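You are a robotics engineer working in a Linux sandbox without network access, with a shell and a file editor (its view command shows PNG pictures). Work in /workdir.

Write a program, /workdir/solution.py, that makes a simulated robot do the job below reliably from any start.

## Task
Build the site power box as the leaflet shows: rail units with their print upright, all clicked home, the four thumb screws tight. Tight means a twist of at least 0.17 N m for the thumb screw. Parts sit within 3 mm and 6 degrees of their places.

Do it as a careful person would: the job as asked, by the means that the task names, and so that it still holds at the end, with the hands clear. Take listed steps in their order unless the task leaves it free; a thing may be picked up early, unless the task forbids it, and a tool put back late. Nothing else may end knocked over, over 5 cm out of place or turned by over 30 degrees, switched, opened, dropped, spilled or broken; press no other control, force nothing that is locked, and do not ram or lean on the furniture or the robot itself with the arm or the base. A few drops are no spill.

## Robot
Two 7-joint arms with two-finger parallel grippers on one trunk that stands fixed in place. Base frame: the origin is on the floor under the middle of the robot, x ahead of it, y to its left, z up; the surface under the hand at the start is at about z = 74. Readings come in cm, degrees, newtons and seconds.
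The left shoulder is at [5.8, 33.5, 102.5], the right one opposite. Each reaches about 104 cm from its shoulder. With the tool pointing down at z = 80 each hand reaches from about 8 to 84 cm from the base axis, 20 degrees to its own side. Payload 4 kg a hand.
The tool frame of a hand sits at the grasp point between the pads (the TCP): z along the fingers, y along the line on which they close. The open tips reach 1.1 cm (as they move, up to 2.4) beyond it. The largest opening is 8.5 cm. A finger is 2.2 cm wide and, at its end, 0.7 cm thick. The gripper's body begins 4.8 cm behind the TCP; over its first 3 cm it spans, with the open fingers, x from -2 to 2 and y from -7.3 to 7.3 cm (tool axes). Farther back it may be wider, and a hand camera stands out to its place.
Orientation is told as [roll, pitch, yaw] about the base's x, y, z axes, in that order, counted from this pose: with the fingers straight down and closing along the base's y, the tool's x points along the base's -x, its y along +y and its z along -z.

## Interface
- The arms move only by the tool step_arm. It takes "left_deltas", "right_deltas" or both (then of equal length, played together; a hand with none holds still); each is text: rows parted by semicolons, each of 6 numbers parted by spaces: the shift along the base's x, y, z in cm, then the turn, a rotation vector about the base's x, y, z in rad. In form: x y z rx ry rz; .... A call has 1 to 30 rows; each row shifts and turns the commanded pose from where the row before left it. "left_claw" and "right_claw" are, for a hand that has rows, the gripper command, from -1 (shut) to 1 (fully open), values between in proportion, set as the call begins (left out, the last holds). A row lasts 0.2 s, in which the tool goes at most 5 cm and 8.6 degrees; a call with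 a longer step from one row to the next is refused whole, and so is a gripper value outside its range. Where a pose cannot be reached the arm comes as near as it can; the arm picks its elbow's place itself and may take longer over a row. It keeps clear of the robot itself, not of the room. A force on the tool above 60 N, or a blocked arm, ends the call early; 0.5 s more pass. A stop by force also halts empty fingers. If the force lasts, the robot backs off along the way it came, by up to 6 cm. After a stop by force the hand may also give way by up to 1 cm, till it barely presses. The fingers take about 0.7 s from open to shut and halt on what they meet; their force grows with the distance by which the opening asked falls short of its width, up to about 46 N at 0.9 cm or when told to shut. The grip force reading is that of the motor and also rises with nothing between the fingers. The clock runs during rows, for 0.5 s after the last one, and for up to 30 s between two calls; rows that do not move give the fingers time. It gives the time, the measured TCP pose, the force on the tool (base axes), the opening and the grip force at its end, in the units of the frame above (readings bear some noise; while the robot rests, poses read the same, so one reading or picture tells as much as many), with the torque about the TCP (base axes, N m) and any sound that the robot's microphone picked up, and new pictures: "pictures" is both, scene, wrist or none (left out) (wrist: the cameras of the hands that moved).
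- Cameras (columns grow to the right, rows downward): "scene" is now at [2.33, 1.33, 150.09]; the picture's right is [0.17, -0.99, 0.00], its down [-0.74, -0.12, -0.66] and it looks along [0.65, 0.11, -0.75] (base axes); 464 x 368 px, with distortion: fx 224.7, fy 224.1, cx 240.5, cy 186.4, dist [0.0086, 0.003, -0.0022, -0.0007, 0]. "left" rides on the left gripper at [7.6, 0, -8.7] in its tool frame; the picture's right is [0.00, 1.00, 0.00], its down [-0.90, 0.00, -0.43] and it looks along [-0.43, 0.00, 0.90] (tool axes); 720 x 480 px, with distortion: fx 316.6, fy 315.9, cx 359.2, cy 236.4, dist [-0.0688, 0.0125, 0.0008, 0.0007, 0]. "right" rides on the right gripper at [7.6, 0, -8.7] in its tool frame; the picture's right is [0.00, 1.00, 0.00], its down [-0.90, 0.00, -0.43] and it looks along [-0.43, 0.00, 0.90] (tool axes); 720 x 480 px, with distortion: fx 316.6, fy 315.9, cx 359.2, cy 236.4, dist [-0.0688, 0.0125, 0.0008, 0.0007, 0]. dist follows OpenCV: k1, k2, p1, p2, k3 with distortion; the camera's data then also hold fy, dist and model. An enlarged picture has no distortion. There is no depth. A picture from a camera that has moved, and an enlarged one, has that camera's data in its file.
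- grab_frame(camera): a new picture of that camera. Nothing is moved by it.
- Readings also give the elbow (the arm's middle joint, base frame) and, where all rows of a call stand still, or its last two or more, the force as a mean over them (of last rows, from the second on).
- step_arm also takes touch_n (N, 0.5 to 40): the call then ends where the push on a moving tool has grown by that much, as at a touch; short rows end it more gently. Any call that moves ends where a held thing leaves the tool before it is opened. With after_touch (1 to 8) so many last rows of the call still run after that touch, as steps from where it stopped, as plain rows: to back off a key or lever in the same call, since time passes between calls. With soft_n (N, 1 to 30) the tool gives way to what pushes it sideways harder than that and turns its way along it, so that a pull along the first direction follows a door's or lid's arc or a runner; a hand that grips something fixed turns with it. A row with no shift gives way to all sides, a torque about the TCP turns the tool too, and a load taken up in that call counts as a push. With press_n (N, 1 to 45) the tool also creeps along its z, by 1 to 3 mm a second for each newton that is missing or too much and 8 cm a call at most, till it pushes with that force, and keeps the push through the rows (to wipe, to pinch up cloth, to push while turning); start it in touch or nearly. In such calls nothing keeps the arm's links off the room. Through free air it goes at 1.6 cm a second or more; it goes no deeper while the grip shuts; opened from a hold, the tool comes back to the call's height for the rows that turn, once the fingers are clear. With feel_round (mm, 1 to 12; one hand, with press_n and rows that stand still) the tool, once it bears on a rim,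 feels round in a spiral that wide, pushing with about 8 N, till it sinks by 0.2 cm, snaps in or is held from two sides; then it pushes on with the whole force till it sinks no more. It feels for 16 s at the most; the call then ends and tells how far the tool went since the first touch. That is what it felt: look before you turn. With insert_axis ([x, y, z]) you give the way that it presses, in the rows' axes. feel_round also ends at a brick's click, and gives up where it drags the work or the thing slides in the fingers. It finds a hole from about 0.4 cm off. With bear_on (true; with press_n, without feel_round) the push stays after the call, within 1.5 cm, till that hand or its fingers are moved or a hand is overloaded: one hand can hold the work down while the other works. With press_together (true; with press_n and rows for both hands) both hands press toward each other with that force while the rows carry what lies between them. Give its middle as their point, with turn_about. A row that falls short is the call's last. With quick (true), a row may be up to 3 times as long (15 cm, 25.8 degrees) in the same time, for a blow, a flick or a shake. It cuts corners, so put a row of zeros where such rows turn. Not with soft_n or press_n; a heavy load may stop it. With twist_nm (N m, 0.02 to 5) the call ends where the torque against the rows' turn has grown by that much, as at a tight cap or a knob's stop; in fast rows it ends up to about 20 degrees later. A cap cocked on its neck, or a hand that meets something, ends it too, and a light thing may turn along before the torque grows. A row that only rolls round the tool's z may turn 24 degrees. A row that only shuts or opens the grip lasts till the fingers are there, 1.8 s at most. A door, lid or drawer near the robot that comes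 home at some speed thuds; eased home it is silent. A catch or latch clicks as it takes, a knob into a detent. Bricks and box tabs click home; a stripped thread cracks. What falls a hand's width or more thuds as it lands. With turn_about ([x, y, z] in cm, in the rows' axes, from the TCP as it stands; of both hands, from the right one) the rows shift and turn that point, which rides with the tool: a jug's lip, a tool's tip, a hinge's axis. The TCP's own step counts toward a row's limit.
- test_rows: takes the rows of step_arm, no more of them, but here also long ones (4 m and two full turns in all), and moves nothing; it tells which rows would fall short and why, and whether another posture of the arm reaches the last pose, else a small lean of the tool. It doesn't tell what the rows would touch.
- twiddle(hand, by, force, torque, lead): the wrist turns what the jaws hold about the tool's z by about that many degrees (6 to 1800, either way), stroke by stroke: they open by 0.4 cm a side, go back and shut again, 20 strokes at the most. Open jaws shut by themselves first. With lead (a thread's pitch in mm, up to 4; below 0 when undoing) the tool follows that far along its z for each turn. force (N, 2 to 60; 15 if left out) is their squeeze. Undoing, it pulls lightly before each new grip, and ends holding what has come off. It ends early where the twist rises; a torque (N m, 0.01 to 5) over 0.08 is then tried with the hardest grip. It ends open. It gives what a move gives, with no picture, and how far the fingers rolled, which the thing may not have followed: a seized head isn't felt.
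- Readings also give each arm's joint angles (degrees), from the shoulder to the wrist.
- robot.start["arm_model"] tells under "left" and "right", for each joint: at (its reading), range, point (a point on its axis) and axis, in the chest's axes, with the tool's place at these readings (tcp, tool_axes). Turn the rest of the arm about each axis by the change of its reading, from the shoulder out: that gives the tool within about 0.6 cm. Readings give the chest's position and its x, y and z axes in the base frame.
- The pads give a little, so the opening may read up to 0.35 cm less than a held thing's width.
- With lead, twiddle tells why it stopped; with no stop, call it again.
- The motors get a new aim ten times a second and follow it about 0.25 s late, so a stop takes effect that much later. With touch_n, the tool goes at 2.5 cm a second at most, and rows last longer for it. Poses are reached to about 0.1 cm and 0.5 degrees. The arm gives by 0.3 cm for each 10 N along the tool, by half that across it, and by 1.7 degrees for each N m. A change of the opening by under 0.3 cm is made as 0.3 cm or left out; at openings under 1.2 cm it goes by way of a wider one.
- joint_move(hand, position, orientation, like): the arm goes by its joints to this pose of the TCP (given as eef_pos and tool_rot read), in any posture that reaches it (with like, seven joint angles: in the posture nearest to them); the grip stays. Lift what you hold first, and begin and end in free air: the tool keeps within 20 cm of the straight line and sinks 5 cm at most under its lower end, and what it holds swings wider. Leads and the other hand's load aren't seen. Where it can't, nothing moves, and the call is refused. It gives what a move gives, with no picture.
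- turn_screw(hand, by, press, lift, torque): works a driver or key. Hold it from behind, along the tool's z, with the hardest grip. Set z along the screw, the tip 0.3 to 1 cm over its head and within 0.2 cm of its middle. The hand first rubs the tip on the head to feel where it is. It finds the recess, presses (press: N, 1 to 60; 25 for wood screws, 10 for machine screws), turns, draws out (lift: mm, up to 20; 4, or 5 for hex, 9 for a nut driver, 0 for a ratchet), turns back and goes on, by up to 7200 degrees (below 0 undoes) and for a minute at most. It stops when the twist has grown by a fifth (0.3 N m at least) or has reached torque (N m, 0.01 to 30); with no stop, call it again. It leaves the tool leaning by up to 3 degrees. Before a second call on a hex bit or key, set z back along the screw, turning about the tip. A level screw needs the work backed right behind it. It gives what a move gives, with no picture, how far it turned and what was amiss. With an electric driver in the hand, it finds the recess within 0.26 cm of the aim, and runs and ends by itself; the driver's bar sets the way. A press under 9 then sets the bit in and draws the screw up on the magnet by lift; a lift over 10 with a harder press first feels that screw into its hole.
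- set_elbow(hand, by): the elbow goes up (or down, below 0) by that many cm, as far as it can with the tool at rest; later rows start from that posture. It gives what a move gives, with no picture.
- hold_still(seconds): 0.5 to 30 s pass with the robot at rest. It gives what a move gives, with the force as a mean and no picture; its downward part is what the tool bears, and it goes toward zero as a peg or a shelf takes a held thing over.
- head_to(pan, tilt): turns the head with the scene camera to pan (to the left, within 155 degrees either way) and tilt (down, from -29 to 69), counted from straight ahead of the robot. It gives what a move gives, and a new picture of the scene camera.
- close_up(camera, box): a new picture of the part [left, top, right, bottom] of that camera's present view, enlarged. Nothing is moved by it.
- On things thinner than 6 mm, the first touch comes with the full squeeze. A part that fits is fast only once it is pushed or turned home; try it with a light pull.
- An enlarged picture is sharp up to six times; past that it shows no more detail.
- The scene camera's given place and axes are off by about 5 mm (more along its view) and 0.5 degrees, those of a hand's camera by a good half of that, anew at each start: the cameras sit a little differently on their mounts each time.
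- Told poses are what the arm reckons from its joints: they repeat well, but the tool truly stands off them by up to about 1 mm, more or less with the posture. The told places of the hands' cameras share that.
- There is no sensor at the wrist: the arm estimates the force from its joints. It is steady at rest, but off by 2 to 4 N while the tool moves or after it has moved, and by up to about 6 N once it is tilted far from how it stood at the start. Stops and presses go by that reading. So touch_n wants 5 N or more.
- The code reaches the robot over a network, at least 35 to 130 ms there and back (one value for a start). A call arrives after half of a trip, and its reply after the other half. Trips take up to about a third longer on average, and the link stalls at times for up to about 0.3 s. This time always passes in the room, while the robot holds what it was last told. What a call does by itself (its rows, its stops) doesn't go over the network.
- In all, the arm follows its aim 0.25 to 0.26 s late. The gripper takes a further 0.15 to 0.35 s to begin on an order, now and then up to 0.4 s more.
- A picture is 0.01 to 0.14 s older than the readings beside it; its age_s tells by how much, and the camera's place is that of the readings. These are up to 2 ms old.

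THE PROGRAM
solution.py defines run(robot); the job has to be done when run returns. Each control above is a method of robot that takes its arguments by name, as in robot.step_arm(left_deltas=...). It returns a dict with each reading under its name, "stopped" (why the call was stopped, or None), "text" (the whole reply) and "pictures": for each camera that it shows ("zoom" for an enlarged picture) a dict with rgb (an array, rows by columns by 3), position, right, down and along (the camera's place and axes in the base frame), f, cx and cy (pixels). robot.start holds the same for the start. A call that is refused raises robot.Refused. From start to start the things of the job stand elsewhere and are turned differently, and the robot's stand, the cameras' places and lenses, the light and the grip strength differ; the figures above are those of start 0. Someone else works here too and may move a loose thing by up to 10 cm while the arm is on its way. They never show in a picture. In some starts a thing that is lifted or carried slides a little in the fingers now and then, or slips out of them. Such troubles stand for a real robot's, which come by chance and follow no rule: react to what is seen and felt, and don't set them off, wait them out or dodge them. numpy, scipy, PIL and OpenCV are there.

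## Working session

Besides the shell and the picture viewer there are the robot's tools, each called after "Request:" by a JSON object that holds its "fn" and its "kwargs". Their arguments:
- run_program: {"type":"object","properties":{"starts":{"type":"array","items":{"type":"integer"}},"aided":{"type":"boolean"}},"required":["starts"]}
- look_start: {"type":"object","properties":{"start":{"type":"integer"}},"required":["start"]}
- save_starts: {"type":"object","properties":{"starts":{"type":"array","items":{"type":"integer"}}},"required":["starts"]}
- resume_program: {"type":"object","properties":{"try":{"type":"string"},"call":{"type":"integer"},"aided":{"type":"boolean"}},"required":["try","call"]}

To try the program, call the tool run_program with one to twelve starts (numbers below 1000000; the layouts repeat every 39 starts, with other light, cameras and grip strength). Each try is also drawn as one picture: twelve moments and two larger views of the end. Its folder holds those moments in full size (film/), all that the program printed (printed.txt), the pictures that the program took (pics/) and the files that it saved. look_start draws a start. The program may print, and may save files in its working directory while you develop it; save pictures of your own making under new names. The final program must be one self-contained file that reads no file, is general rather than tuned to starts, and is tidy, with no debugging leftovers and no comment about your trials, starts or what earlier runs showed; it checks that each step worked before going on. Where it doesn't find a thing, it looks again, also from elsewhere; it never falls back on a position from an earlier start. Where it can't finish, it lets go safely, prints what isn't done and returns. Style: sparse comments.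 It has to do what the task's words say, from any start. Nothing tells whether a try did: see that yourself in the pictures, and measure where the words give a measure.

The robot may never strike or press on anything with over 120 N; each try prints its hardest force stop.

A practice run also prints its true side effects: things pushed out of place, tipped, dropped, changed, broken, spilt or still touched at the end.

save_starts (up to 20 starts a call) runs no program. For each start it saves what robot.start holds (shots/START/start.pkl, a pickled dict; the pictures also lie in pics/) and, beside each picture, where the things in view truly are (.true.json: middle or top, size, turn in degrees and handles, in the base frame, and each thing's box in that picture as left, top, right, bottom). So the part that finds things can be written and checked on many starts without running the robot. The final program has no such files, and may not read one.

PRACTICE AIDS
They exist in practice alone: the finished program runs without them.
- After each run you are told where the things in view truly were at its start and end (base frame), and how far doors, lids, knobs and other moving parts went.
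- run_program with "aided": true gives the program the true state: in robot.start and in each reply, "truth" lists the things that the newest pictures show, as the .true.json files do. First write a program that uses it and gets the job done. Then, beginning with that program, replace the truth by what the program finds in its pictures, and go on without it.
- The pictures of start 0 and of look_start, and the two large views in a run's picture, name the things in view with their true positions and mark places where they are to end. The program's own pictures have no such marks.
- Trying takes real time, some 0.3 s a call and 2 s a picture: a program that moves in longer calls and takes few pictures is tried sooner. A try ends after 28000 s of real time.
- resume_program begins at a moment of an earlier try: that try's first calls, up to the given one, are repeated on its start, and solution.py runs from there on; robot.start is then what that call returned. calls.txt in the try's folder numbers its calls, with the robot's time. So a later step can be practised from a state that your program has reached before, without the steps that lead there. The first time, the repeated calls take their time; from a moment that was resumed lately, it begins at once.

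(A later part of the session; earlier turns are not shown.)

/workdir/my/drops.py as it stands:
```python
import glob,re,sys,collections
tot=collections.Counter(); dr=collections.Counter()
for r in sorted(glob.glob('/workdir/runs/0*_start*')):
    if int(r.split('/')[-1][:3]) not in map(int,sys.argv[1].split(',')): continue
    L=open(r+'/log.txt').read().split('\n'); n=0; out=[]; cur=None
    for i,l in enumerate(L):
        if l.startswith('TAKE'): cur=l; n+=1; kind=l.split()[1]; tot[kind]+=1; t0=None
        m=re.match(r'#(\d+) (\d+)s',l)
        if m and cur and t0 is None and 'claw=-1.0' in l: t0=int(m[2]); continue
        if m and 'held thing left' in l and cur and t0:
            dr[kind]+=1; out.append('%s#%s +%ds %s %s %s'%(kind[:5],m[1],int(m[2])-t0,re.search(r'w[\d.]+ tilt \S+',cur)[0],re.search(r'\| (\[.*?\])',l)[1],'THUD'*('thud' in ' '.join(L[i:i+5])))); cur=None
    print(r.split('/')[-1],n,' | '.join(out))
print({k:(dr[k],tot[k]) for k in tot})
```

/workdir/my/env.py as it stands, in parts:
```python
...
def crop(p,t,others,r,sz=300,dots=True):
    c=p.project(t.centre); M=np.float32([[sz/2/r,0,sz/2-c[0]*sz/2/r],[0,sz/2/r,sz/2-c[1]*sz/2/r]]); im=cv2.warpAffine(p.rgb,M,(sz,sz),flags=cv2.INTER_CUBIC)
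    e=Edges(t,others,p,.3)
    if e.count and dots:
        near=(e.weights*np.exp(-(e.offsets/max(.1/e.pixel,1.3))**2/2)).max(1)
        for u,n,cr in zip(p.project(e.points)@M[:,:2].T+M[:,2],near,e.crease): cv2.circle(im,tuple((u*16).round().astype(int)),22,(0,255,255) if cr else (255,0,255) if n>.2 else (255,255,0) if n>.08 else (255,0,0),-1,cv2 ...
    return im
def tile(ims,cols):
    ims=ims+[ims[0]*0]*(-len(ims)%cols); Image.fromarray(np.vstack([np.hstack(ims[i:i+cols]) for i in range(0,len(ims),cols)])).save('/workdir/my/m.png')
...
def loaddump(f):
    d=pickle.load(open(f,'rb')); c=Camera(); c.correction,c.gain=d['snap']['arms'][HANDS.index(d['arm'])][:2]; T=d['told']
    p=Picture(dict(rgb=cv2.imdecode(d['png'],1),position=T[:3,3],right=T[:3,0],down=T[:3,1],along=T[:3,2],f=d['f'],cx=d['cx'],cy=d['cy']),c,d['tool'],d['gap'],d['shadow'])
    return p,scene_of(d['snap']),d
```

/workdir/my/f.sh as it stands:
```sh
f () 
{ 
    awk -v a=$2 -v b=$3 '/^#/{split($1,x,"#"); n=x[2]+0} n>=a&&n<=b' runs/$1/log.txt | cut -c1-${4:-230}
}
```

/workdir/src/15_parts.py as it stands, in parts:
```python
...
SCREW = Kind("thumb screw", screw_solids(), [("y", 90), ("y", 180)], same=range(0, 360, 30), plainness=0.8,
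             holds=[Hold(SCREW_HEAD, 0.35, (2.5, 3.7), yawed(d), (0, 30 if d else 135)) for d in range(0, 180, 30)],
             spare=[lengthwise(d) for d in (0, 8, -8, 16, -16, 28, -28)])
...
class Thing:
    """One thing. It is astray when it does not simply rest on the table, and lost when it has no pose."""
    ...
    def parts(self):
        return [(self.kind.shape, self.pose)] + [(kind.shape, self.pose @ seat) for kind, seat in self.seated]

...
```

```bash
cd /workdir; . my/f.sh; f 026_start59 760 827 130 | grep -v "Rdeltas=[0-9]* touch_n=10.*STOP  [4-9] " | tail -62 | awk 'NR%1==0' | grep -v "^#.*Rdeltas=2 |" | cut -c1-125 | head -44; for r in runs/02[36]_*; do awk '/^TAKE/{k=$2} /proud/{if(k=="thumb")printf "%s ",$2}' $r/log.txt | cut -c1-80; echo -n "| "; done; cat > /tmp/k.py <<'E'
exec(open('/workdir/my/env.py').read())
ims=[]
fs=[f for f in sorted(glob.glob('/workdir/runs/026_start59/p[0-9][0-9][0-9].pkl')) if 738<int(f[-7:-4])<826]
for f in fs[:6]:
    p,S,d=loaddump(f)
    t=Thing(SCREW,d['tool']@d['hold']) if d['held'] else [t for t in S.known if t.kind is SCREW][0]
    ims.append(crop(p,t,S.parts(t),110,400))
tile(ims,3); print(fs)
E
python /tmp/k.py
```

```text
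  proud 0.56
#763 1610s step_ Rdeltas=10 touch_n=10 | [72.49 23.25 83.89] t44 F[-1.  1.  2.] g2.16 STOP  10 : touch 
  proud 0.54
  proud 0.57
#769 1620s step_ Rdeltas=3 | [72.56 23.25 86.84] t44 F[-1. -1.  2.] g2.16  
  look v770 odd [] 
  hold 0.89 [0.06 0.01 0.02] [0.  0.7 0. ] 
#771 1621s step_ Rdeltas=1 | [72.45 23.22 86.77] t43 F[-1.  0.  2.] g2.16  
#772 1623s step_ Rdeltas=2 touch_n=10 | [72.46 23.18 84.54] t43 F[-1. -1.  2.] g2.16  
  proud 0.56
  proud 0.57
  proud 0.69
  proud 0.59
  proud 1.02
  proud 1.41
  proud 1.42
#795 1664s step_ Rdeltas=3 | [72.82 22.97 86.83] t44 F[-0. -2.  1.] g2.16  
  look v796 odd [] 
  hold 0.89 [-0.06 -0.02 -0.01] [ 0.   0.3 -0. ] 
#797 1664s step_ Rdeltas=1 | [72.53 23.31 86.79] t43 F[-1. -1.  0.] g2.16  
#798 1666s step_ Rdeltas=2 touch_n=10 | [72.55 23.35 84.66] t43 F[-2. -1.  2.] g2.16  
#799 1669s step_ Rdeltas=10 touch_n=10 | [72.58 23.31 83.96] t43 F[-1.  0.  2.] g2.16 STOP  10 : touch 
  proud 0.58
#803 1676s step_ Rdeltas=10 touch_n=10 | [72.61 23.34 83.95] t43 F[-4. -2.  3.] g2.16 STOP  10 : touch 
  proud 0.56
  proud 0.59
  proud 0.57
#812 1692s step_ Rdeltas=10 touch_n=10 | [72.52 23.38 83.97] t43 F[3. 0. 2.] g2.16 STOP  10 : touch 
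  proud 0.59
  proud 0.53
#819 1706s step_ Rdeltas=10 touch_n=10 | [72.55 23.31 83.92] t43 F[-3.  0.  3.] g2.16 STOP  10 : touch 
  proud 0.54
FAILED the thumb screw does not go into its place
#822 1714s step_ Rdeltas=10 | [45.91  7.93 81.  ] t0 F[-1.  0.  1.] g2.16  
  look v823 odd [] screw  0.85 d0.24o 
  hold 0.91 [-0.22  0.03  0.22] [-0.1  0.1 -0.1] 
#824 1714s step_ Rdeltas=1 | [45.8   8.16 80.9 ] t0 F[-1. -2. -0.] g2.16  
#825 1716s step_ Rdeltas=2 touch_n=10 | [45.82  8.2  78.71] t1 F[ 0. -1.  5.] g2.16  
#826 1718s step_ Rdeltas=1 Rclaw=-0.23 | [45.79  8.21 78.7 ] t1 F[-1. -1.  2.] g3.36  
NOTE lost@827 thumb 0.91
== thumb screw at call 827 cpu 233 real 2580
0.31 
| 0.02 0.03 -0.10 
| -0.02 -0.04 0.04 
| | -0.12 -0.11 -0.16 -0.01 
| -0.09 0.07 -0.13 
| -0.10 -0.02 -0.10 0.00 
| | 1.07 1.09 1.10 0.40 0.22 0.03 -0.06 
| 0.19 0.01 0.12 0.73 0.71 -0.09 
| -0.09 0.08 0.10 0.53 0.51 0.55 0.54 0.56 0.54 0.57 0.56 0.57 0.69 0.59 1.02 1.41
| -0.00 0.85 0.84 0.04 -0.07 -0.02 
| 0.69 0.73 0.71 0.71 0.72 0.24 0.12 0.13 0.08 
| 0.09 0.14 -0.10 
| | 0.12 -0.00 -0.12 0.63 0.64 0.64 0.63 0.63 0.62 0.62 0.67 0.67 0.67 0.67 0.68 0.6
| ['/workdir/runs/026_start59/p739.pkl', '/workdir/runs/026_start59/p745.pkl', '/workdir/runs/026_start59/p770.pkl', '/workdir/runs/026_start59/p796.pkl', '/workdir/runs/026_start59/p823.pkl']
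```

View /workdir/my/m.png

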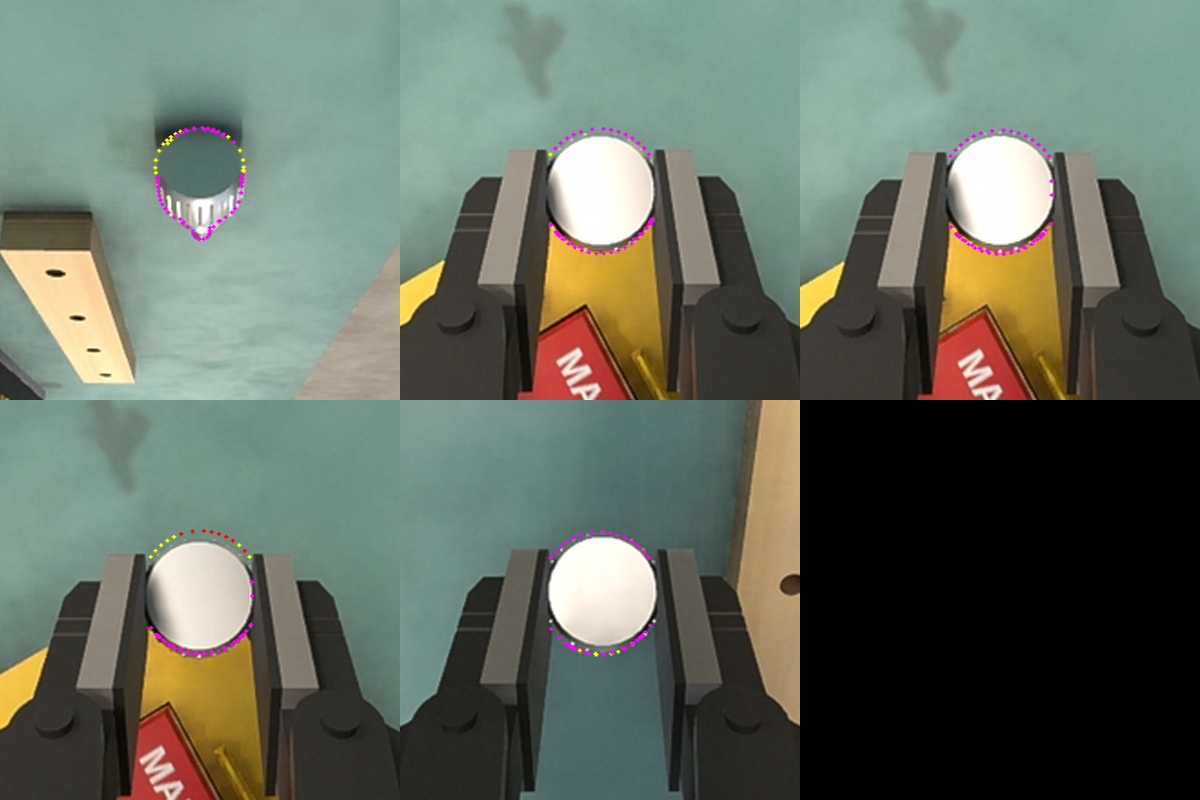

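```bash
cd /workdir
for x in 018_start40:152 018_start47:531 018_start47:594 018_start50:154 018_start50:203 018_start50:212 018_start50:271 023_start56:336 026_start173:245 026_start72:33 026_start72:146 026_start72:298 026_start72:368 026_start84:137 026_start84:299 026_start84:697; do r=${x%:*}; c=${x#*:}; awk -v c="#$c" '$1==c{f=1; print substr($0,1,75)} f&&/search@|hunt@|^TAKE/{print "     " substr($0,1,110); exit}' runs/$r/log.txt; done
```

```text
#152 300s step_ Ldeltas=27 | [ 69.46 -16.56  83.77] t45 F[-1. -0.  1.] g3.4
     NOTE search@154 earth:0.78[ 73 -15  77]
#531 908s step_ Rdeltas=18 | [ 57.52 -11.66  82.7 ] t60 F[ 0.  4. -3.] g3.2
     NOTE search@533 circu:0.90[ 56 -13  75]
#594 1046s step_ Ldeltas=8 | [57.01  3.57 89.19] t0 F[-1.  1. -0.] g0.00 ST
     NOTE search@596 thumb:0.71[54 -3 75] circu:0.80[56 -9 75]
#154 332s step_ Rdeltas=30 | [ 70.38 -25.29  86.6 ] t0 F[-0. -0. -0.] g2.76
     NOTE search@156 surge:0.56[ 71 -27  77]
#203 438s step_ Rdeltas=24 | [ 64.38 -25.92  85.37] t44 F[-1. -1.  0.] g0.1
     NOTE search@205 circu:0.91[ 72 -26  75]
#212 455s step_ Rdeltas=14 | [ 61.42 -29.23  82.97] t36 F[-1. -2.  0.] g0.1
     NOTE search@214 circu:0.84[ 64 -28  75]
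#271 568s step_ Rdeltas=2 touch_n=10 | [ 60.63 -28.95  81.57] t45 F[-1. -0.
     NOTE search@273 circu:0.87[ 61 -27  77]
#336 628s step_ Rdeltas=15 | [ 63.13 -30.88  78.41] t0 F[2. 1. 1.] g3.40 ST
     NOTE search@339 neutr:0.93[ 64 -36  75]
#245 504s step_ Rdeltas=14 | [ 64.03 -30.92  81.42] t29 F[-3. -1.  1.] g1.4
     NOTE search@248 neutr:0.95[ 64 -34  75]
#33 84s step_ Ldeltas=12 | [60.04 24.28 84.55] t0 F[ 0.  1. -1.] g2.26 STOP
     NOTE hunt@40 cable 0.94/1.86 [66.8 30.7 75.7] z[-0.4  0.   0.9]A e[0. 0. 0.] 3s
#146 313s step_ Rdeltas=11 | [ 79.38 -19.9   82.45] t14 F[-2.  1.  1.] g0.0
     NOTE search@149 surge:0.92[ 82 -18  75]
#298 595s step_ Ldeltas=2 | [55.25 -9.59 82.34] t0 F[-0. -1. -0.] g3.43 STO
     NOTE hunt@306 circu 0.85/2.43 [ 51.3 -12.4  76. ] z[-0.9 -0.   0.4]A e[-0. -0. -0.] 3s
#368 764s step_ Rdeltas=30 | [ 46.78 -16.28  83.88] t28 F[-1.  0.  1.] g0.0
     NOTE search@372 earth:0.96[ 45 -16  75]
#137 306s step_ Rdeltas=23 | [ 63.78 -31.85  82.55] t45 F[0. 2. 0.] g3.39 S
     NOTE search@140 surge:0.88[ 66 -28  75]
#299 606s step_ Rdeltas=16 | [ 59.17 -38.14  81.88] t26 F[ 1.  0. -0.] g0.0
     NOTE search@302 earth:0.98[ 59 -38  75]
#697 1516s step_ Ldeltas=2 touch_n=10 | [81.04  8.49 76.64] t23 F[-2.  2.  
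     NOTE search@700 thumb:0.75[85 -2 75]
```

```bash
cd /workdir; ls; ls my src; wc -l src/*
```

```text
my
pics
runs
shots
solution.py
src
start0
my:
b1.py
b2.py
b3.py
b4.py
b5.py
b6.py
build.sh
c1.py
c2.py
col.npy
dbg.py
drops.py
e1.py
e2.py
e4.py
e5.py
ed.py
env.py
f.sh
g1.py
g2.py
g3.py
g4.py
gpar.sh
h0.py
h1.py
h2.py
h3.py
inj.py
j1.py
k1.py
k2.py
k3.py
kin0.py
lab0.pkl
lab10.pkl
lab16.pkl
lab21.pkl
lab27.pkl
lab3.pkl
lab38.pkl
lab7.pkl
leaf0.png
leaf1.png
leaf2.png
lib0.py
m.png
m1.pkl
m1.py
m2.png
m2.py
m3.py
m4.py
m5.py
meas.py
mont.py
p1.py
p2.py
p3.py
p4.py
p5.py
p6.py
p7.py
par.sh
q1.py
q2.py
q3.py
q4.py
scenes0.png
scenes1.png
scenes2.png
scenes3.png
src_old
sum.py
summ.py
t1.py
t2.py
t3.py
t4.py
v0.py
w1.py
w2.py
x1.py

src:
00_head.py
05_col.py
10_shape.py
15_parts.py
20_sight.py
30_scene.py
35_room.py
40_arm.py
50_plan.py
60_job.py
   111 src/00_head.py
    53 src/05_col.py
   121 src/10_shape.py
   245 src/15_parts.py
   420 src/20_sight.py
   189 src/30_scene.py
   110 src/35_room.py
   256 src/40_arm.py
   245 src/50_plan.py
   401 src/60_job.py
  2151 total
```

```bash
cd /workdir; cat src/00_head.py src/15_parts.py
```

```text
"""Builds the site power box. Lengths are in cm, angles in degrees, poses are 4x4 matrices."""
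import copy
import itertools
from contextlib import contextmanager, suppress
from functools import cached_property, lru_cache
from typing import NamedTuple

import cv2
import numpy as np
from scipy.ndimage import gaussian_filter1d
from scipy.spatial import ConvexHull
from scipy.spatial.transform import Rotation

X, Y, Z = np.eye(3)
DOWN = np.diag([-1.0, 1.0, -1.0])
TABLE_Z = 74.0
TABLE_HALF = np.array([35.0, 65.0])
HANDS = ("left", "right")
WIDEST = 8.52


class Failed(Exception):
    """A step did not work; the caller may look again and retry."""


# ---------------------------------------------------------------- poses

def turn(axis, degrees):
    a = np.radians(np.asarray(degrees, float))
    i, j = {"x": (1, 2), "y": (2, 0), "z": (0, 1)}[axis]
    m = np.zeros(a.shape + (3, 3))
    m[..., 3 - i - j, 3 - i - j] = 1
    m[..., i, i] = m[..., j, j] = np.cos(a)
    m[..., j, i] = np.sin(a)
    m[..., i, j] = -np.sin(a)
    return m


def pose(position=(0, 0, 0), rotation=np.eye(3)):
    position, rotation = np.asarray(position, float), np.asarray(rotation, float)
    m = np.zeros(np.broadcast_shapes(position.shape[:-1], rotation.shape[:-2]) + (4, 4))
    m[..., :3, :3], m[..., :3, 3], m[..., 3, 3] = rotation, position, 1
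    return m


def yawed(degrees):
    return pose(rotation=turn("z", degrees))


def inv(m):
    return np.linalg.inv(m)


def apply(m, points):
    offset = m[..., None, :3, 3] if m.ndim > 2 else m[:3, 3]
    return np.asarray(points, float) @ np.swapaxes(m[..., :3, :3], -1, -2) + offset


def raised(m, by):
    return pose(np.multiply.outer(by, Z)) @ m


def backed(m, by):
    return m @ pose(np.multiply.outer(by, -Z))


def unit(v):
    return v / (np.linalg.norm(v, axis=-1, keepdims=True) + 1e-12)


def rotvec(rotation):
    return Rotation.from_matrix(rotation).as_rotvec()


def spin(vector):
    return Rotation.from_rotvec(vector).as_matrix()


def twist(six):
    return pose(six[:3], spin(six[3:]))


def aligning(a, b):
    """The least turn that takes direction a to direction b."""
    axis = np.cross(a, b)
    if np.linalg.norm(axis) < 1e-6 and a @ b < 0:
        return spin(np.pi * unit(np.cross(a, X if abs(a[0]) < 0.9 else Y)))
    return spin(unit(axis) * np.arctan2(np.linalg.norm(axis), a @ b))


def angle(a, b):
    trace = np.sum(a[..., :3, :3] * b[..., :3, :3], axis=(-1, -2))
    return np.degrees(np.arccos(np.clip((trace - 1) / 2, -1, 1)))


def distance(a, b):
    return np.linalg.norm(a[..., :3, 3] - b[..., :3, 3], axis=-1)


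def heading(m):
    return np.degrees(np.arctan2(m[..., 1, 0], m[..., 0, 0]))


def grid(*axes):
    return np.stack(np.meshgrid(*axes, indexing="ij"), -1).reshape(-1, len(axes))


def spaced(low, high, step):
    return np.linspace(low, high, int(np.ceil((high - low) / step - 1e-6)) + 1)


# ---------------------------------------------------------------- the parts

BOTH = (-1, 1)
FLOOR, RIM = 0.6, 5.4
RIBS = -11.7 + np.r_[0, 4, 8 + 2.2 * np.arange(8)]
RAIL_Y, POCKET_Y, BUSBAR_Y = 4.2, -5.4, -0.7
POCKETS = (-7.6, 0, 7.6)
SCREW_HEAD, SCREW_TRAVEL, SCREW_TURN = 2.2, 0.6, 2160
BOSSES = [(13.3 * a, 8.0 * b) for a, b in ((-1, -1), (1, 1), (1, -1), (-1, 1))]


def case_solids():
    wall = (FLOOR, RIM)
    solids = [block("black", 14.5, (8.83 * k, 9.2 * k), wall) for k in BOTH]
    solids += [block("black", (-14.5, -14.13), (1.4 * k, 9.2 * k), wall) for k in BOTH]
    solids += [block("black", (14.13, 14.5), 9.2, wall), block("black", (-14.5, -14.13), 1.4, (FLOOR, 2.0))]
    solids += [block("floor", 14.5, 9.2, (0, FLOOR)), block("steel", 11.7, (RAIL_Y - 1.72, RAIL_Y + 1.72), (FLOOR, 1.1))]
    solids += [drum("black", [(FLOOR, 0.8), (RIM, 0.8)], x, y, 16) for x, y in BOSSES]
    solids += [block("black", (x - 0.15, x + 0.15), (RAIL_Y - 2.4, RAIL_Y + 2.4), (FLOOR, 1.65), top=0.08) for x in RIBS]
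    for x, k in itertools.product(POCKETS, BOTH):
        solids += [block("black", (x + 2.05 * k, x + 2.35 * k), (POCKET_Y - 2.05, POCKET_Y + 2.05), (FLOOR, 1.58), top=0.08),
                   block("black", (x - 2.35, x + 2.35), (POCKET_Y + 1.75 * k, POCKET_Y + 2.05 * k), (FLOOR, 1.58), top=0.08)]
    for k in BOTH:
        solids.append(block("black", (7.62 * k, 7.88 * k), (BUSBAR_Y - 0.8, BUSBAR_Y + 0.8), (FLOOR, 1.97)))
        solids += [block("black", (6.4 * k, 7.7 * k), (BUSBAR_Y + 0.55 * j, BUSBAR_Y + 0.8 * j), (FLOOR, 1.97)) for j in BOTH]
    return solids


def cover_solids():
    through = (0.49, 0.91)
    solids = [slab("yellow", 14.5, 9.2, [(0.5, 0.7), (0.9, 0.7)]), block(None, 11.65, (RAIL_Y - 2.37, RAIL_Y + 2.37), through)]
    solids += [drum(None, [(z, 2.31) for z in through], x, POCKET_Y) for x in POCKETS]
    solids += [disc("black", 0.37, 0.9, x, y) for x, y in BOSSES]
    solids.append(block("black", 4.9, (-1.77, -0.43), (3.1, 4.3), top=0.12, bottom=0.12))
    for k in BOTH:
        solids += [block("black", (4.0 * k, 4.9 * k), (-1.7, -0.5), (0.9, 3.3)), block("black", 10, (8.5 * k, 8.78 * k), (0, 0.5)),
                   block("yellow", (12.26 * k, 12.56 * k), (RAIL_Y - 1.5, RAIL_Y + 1.5), (0.9, 1.4))]
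        solids += [block("yellow", (7.5 * k, 10 * k), (RAIL_Y + 2.77 * j, RAIL_Y + 3.07 * j), (0.9, 1.4)) for j in BOTH]
    return solids


def unit_solids(colour, half, lever=None, dot=None):
    solids = [block(colour, half, 4, (0.55, 4.4)), block(colour, half, 2.25, (4.4, 6), top=0.15)]
    solids += [block(colour, half, (1.8 * k, 4 * k), (0, 0.55), bottom=0.17) for k in BOTH]
    if lever:
        return solids + [block(lever, half - 0.3, (-1.17, -0.32), (6, 6.8), top=0.1)]
    return solids + [drum(dot, [(6, 0.38), (6.08, 0.33)], y=-0.8, sides=12)]


def outlet_solids(colour):
    return [drum(colour, [(4.6, 2.18), (7.55, 2.18), (7.8, 1.98)], sides=32),
            slab(colour, 2.7, 2.7, [(4.05, 0.17), (4.13, 0.25), (4.52, 0.25), (4.6, 0.17)]),
            block("slate", 2, 1.7, (0, 4.05), bottom=0.2), disc("black", 0.36, 7.8, y=-0.86),
            *[disc("black", 0.26, 7.8, 0.77 * k, 0.47) for k in BOTH]]


def gland_solids():
    solids = [block("white", 0.25, 1.34, (0, 3.4))]
    for k in BOTH:
        outward = pose((0, 0, 1.7), turn("y", 90 * k))
        solids += [block("white", (0.25 * k, 0.6 * k), 1.9, (0, 3.4)), moved(disc("black", 0.6, 1.7), outward),
                   moved(drum("white", [(0.6, 1.3), (1.4, 1.3), (1.7, 1.0)], sides=6), outward)]
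    return solids


def busbar_solids():
    return [block("copper", 7.2, 0.34, (1.8, 2.7)), block("black", 7.5, 0.5, (0, 1.8))]


def screw_solids():
    return [drum("steel", [(2.4, 0.95), (2.55, 1.1), (3.65, 1.1), (3.8, 0.95)]),
            drum("steel", [(1.4, 0.66), (2.4, 0.66)], sides=16), drum("steel", [(0, 0.25), (1.4, 0.25)], sides=12)]


def leaflet_solids():
    sheet = np.array([(x, y, z) for x in span(21) for y, z in ((0, 0), (14, 26.6), (14.3, 26.6), (0.3, 0))])
    return [("paper", sheet), block("floor", 21, (0.3, 19), (0, 0.2))]


def strip_solids():
    return [block("wood", 8.45, 1.4, (0, 1.6))]


class Hold(NamedTuple):
    """Two opposite faces, across the y axis of a frame in the part, and the leans about y from which to take them."""
    width: float
    x: float
    z: tuple
    frame: np.ndarray = np.eye(4)
    leans: tuple = (0, 45)
    cost: float = 0.0


class Kind:
    """A sort of thing: its shape, how it may lie, the turns that leave its outline alike or all of it the same, and its holds."""

    def __init__(self, name, solids, lying=(), alike=(0,), same=(0,), holds=(), spare=(), colour=None, plainness=1.0):
        self.name, self.solids, self.lying, self.holds, self.spare, self.plainness = name, solids, lying, holds, spare, plainness
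        self.alike, self.same = yawed(alike), yawed(same)
        self.colour = MATERIALS.index(colour or solids[0][0])
        self.marks = [MATERIALS.index(solids[-1][0])]

    @cached_property
    def shape(self):
        return Shape(self.solids)

    @cached_property
    def rests(self):
        """Poses on the table, upright first, with the middle over the origin."""
        return np.array([self.lowered(pose(rotation=turn(*way))) for way in [("x", 0), *self.lying]])

    def lowered(self, at):
        """A pose turned alike, with the middle over the origin and the lowest corner on the table."""
        x, y, _ = at[:3, :3] @ self.shape.centre
        return pose((-x, -y, TABLE_Z - (self.shape.corners @ at[2, :3]).min()), at[:3, :3])

    def at_rest(self, at):
        return angle(self.settled(at), at) < 7 and abs(apply(self.settled(at), self.shape.centre) - apply(at, self.shape.centre))[2] < 0.45

    def settled(self, at):
        """The nearest pose in which it rests on the table."""
        rests = (self.rests[:, None] @ self.alike[:2]).reshape(-1, 4, 4)
        rest = rests[np.argmax(rests[:, 2, :3] @ at[2, :3])]
        relative = at[:3, :3] @ rest[:3, :3].T
        degrees = np.degrees(np.arctan2(relative[1, 0] - relative[0, 1], relative[0, 0] + relative[1, 1]))
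        return pose(apply(at, self.shape.centre) * (1, 1, 0), turn("z", degrees)) @ rest


def rail_unit(name, colour, half, **mark):
    ends = [pose((0, 0, 2.2), turn("x", 90 * k)) for k in BOTH]
    holds = [Hold(4.5, half, (4.4, 5.85), leans=(0, 90)), Hold(8.0, half, (1.5, 4.4), leans=(30, 135), cost=3.5),
             *[Hold(4.4, half, (2.35, 3.85), end, (45, 135), 1.0) for end in ends]]
    spare = [*[Hold(4.4, half, (2.35, 3.85), end, (0, 30), 1.0) for end in ends], *[Hold(2 * half, 2, (1.5, 4), end @ yawed(90)) for end in ends],
             Hold(2 * half, 2.25, (3.5, 6), yawed(90), cost=1.0), Hold(2 * half, 4, (-3, -0.55), pose(rotation=DOWN) @ yawed(90))]
    return Kind(name, unit_solids(colour, half, **mark), [("y", 90)], (0, 180), holds=holds, spare=spare)


def outlet(name, colour):
    holds, spare = [Hold(4.36, 0.4, (4.6, 7.55), yawed(d), (0, 30 if d % 90 else 90)) for d in range(0, 180, 30)], []
    for width, half, frame in ((3.4, 2, yawed(0)), (4, 1.7, yawed(90))):
        holds.append(Hold(width, half, (1.2, 4.0), frame, (75, 135), 0.5))
        spare += [Hold(width, half, (-2.5, 0), frame @ pose(rotation=DOWN), (0, 30)), Hold(5.4, 2.4, (4.05, 4.6), frame, (45, 135), 2.0)]
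    return Kind(name, outlet_solids(colour), [("y", 80), ("x", 76)], (0, 180, 90, 270), holds=holds, spare=spare)


def lengthwise(askew):
    """A hold on the two ends of a screw that lies too near a wall for the fingers to pass beside it."""
    frame = pose((0, 0, 1.9), turn("y", -90)) @ yawed(90 + askew) @ pose((askew / 60, -0.13 * bool(askew), 0))
    return Hold(4.0 if askew else 3.8, 0.3, (-0.5, -0.25), frame, cost=abs(askew) / 10)


CASE = Kind("case", case_solids(), colour="floor")
LEAFLET = Kind("leaflet", leaflet_solids(), plainness=0.6)
STRIP = Kind("screw holder", strip_solids(), alike=(0, 180), same=(0, 180))
GLAND = Kind("cable gland", gland_solids(), alike=(0, 180), same=(0, 180),
             holds=[Hold(3.4, 0.8, (0.9, 2.5), yawed(90))],
             spare=[Hold(3.4, 0.8, (0.9, 2.5), yawed(90), (60, 135)), Hold(3.8, 0.6, (0.2, 3.2), leans=(0, 135), cost=1.0)])
BUSBAR = Kind("busbar", busbar_solids(), [("x", 90)], (0, 180), (0, 180),
              [Hold(1.0, 7, (0.2, 1.8)), Hold(0.68, 7, (1.8, 2.7), cost=1.0)], plainness=0.75)
MAIN = rail_unit("main switch", "red", 1.8, lever="black")
TRIP = rail_unit("earth leakage trip", "grey", 1.8, lever="blue")
SURGE = rail_unit("surge arrester", "orange", 0.9, dot="green")
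LAMP = rail_unit("supply lamp", "black", 0.9, dot="red")
BREAKER = rail_unit("circuit breaker", "white", 0.9, lever="black")
NEUTRAL = rail_unit("neutral block", "blue", 0.9, dot="brass")
EARTH = rail_unit("earth block", "green", 0.9, dot="brass")
RAIL_UNITS = [MAIN, TRIP, SURGE, LAMP, BREAKER, BREAKER, BREAKER, NEUTRAL, EARTH]
YELLOW_OUTLET, BLUE_OUTLET = outlet("yellow outlet", "yellow"), outlet("blue outlet", "blue")
OUTLETS = [YELLOW_OUTLET, BLUE_OUTLET, BLUE_OUTLET]
COVER = Kind("cover", cover_solids(), holds=[Hold(1.34, 3.5, (3.2, 4.2), pose((0, -1.1, 0)))])
SCREW = Kind("thumb screw", screw_solids(), [("y", 90), ("y", 180)], same=range(0, 360, 30), plainness=0.8,
             holds=[Hold(SCREW_HEAD, 0.35, (2.5, 3.7), yawed(d), (0, 30 if d else 135)) for d in range(0, 180, 30)],
             spare=[lengthwise(d) for d in (0, 8, -8, 16, -16, 28, -28)])
WINDOW = Kind("window", [block("glass", 12.2, 2.7, (0, 2.4))], alike=(0, 180), same=(0, 180), holds=[Hold(5.4, 11, (0.2, 2.4))],
              plainness=0.8)

# The leaflet's order, with each part's place in the case.
STEPS = [(GLAND, (-14.315, 0, 2.0)), (BUSBAR, (0, BUSBAR_Y, FLOOR)),
         *[(kind, (x, RAIL_Y, FLOOR)) for kind, x in zip(RAIL_UNITS, (RIBS[1:] + RIBS[:-1]) / 2)],
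         *[(kind, (x, POCKET_Y, FLOOR)) for kind, x in zip(OUTLETS, POCKETS)],
         (COVER, (0, 0, RIM - 0.5)), *[(SCREW, (x, y, RIM - 1.0)) for x, y in BOSSES], (WINDOW, (0, RAIL_Y, RIM + 0.4))]


class Thing:
    """One thing. It is astray when it does not simply rest on the table, and lost when it has no pose."""

    def __init__(self, kind, at=None):
        self.kind, self.pose, self.seated, self.oriented = kind, at, [], len(kind.alike) <= len(kind.same)
        self.former = self.last = None
        self.astray, self.trust, self.handled, self.shunned = False, 1, 0, []

    def put(self, at):
        self.pose = min(at @ self.kind.same, key=lambda twin: twin[2, 0]) if self.astray else self.kind.settled(at)

    def copy(self, at):
        twin = copy.copy(self)
        twin.pose = at
        return twin

    @property
    def parts(self):
        return [(self.kind.shape, self.pose)] + [(kind.shape, self.pose @ seat) for kind, seat in self.seated]

    @property
    def centre(self):
        return apply(self.pose, self.kind.shape.centre)

    @property
    def footprint(self):
        return cv2.convexHull(np.float32(apply(self.pose, self.kind.shape.corners)[:, :2]))

    def overlaps(self, other):
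        a, b = self.footprint, other.footprint + np.float32([0.013, 0.007])
        return cv2.intersectConvexConvex(a, b)[0] > 0.25 * min(cv2.contourArea(a), cv2.contourArea(b))


def fingertip(gap):
    """How far the tips reach beyond the tool's origin."""
    return np.sqrt(5.75 ** 2 - (gap / 2 - 0.57) ** 2) - 3.3


def hand_boxes(shut, opening):
    """The room that the gripper takes between two gaps, in its tool frame: fingertips, links and body."""
    tip, root, inner, outer = fingertip(shut), fingertip(opening), shut / 2, opening / 2
    tips = [box for k in BOTH for box in ((1.1, (k * inner, k * (outer + 0.7)), (root - 3.75, tip)),
                                          (0.75, (k * outer, k * (outer + 1.3)), (root - 3.9, tip - 0.65)))]
    links = [(1.6, (k * (inner + 0.2), k * (outer + 3.3)), (root - 6, tip - 3.8)) for k in BOTH] + [(2, 6.1 + 0.16 * opening, (-9.5, -4.8))]
    body = [(3.8, 3.8, (-20, -10)), ((-5.4, -3), 1.6, (-12, -8.2)), ((3.5, 9.8), 1.6, (-12, -8.2)),
            ((3.5, 8), 4.7, (-17, -14)), (4.8, 4.8, (-36, -20))]
    return tips, links, body


def box_points(boxes, step):
    """Points over the faces of boxes."""
    found = []
    for box in boxes:
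        points = grid(*[spaced(*span(side), step) for side in box])
        found.append(points[((points == points.min(0)) | (points == points.max(0))).any(1)])
    return np.vstack(found)


@lru_cache(64)
def finger_shape(gap):
    tips, links, _ = hand_boxes(gap, gap)
    return Shape([block("black", *[np.add(span(side), (-0.1, 0.1)) for side in box]) for box in tips + links])
```

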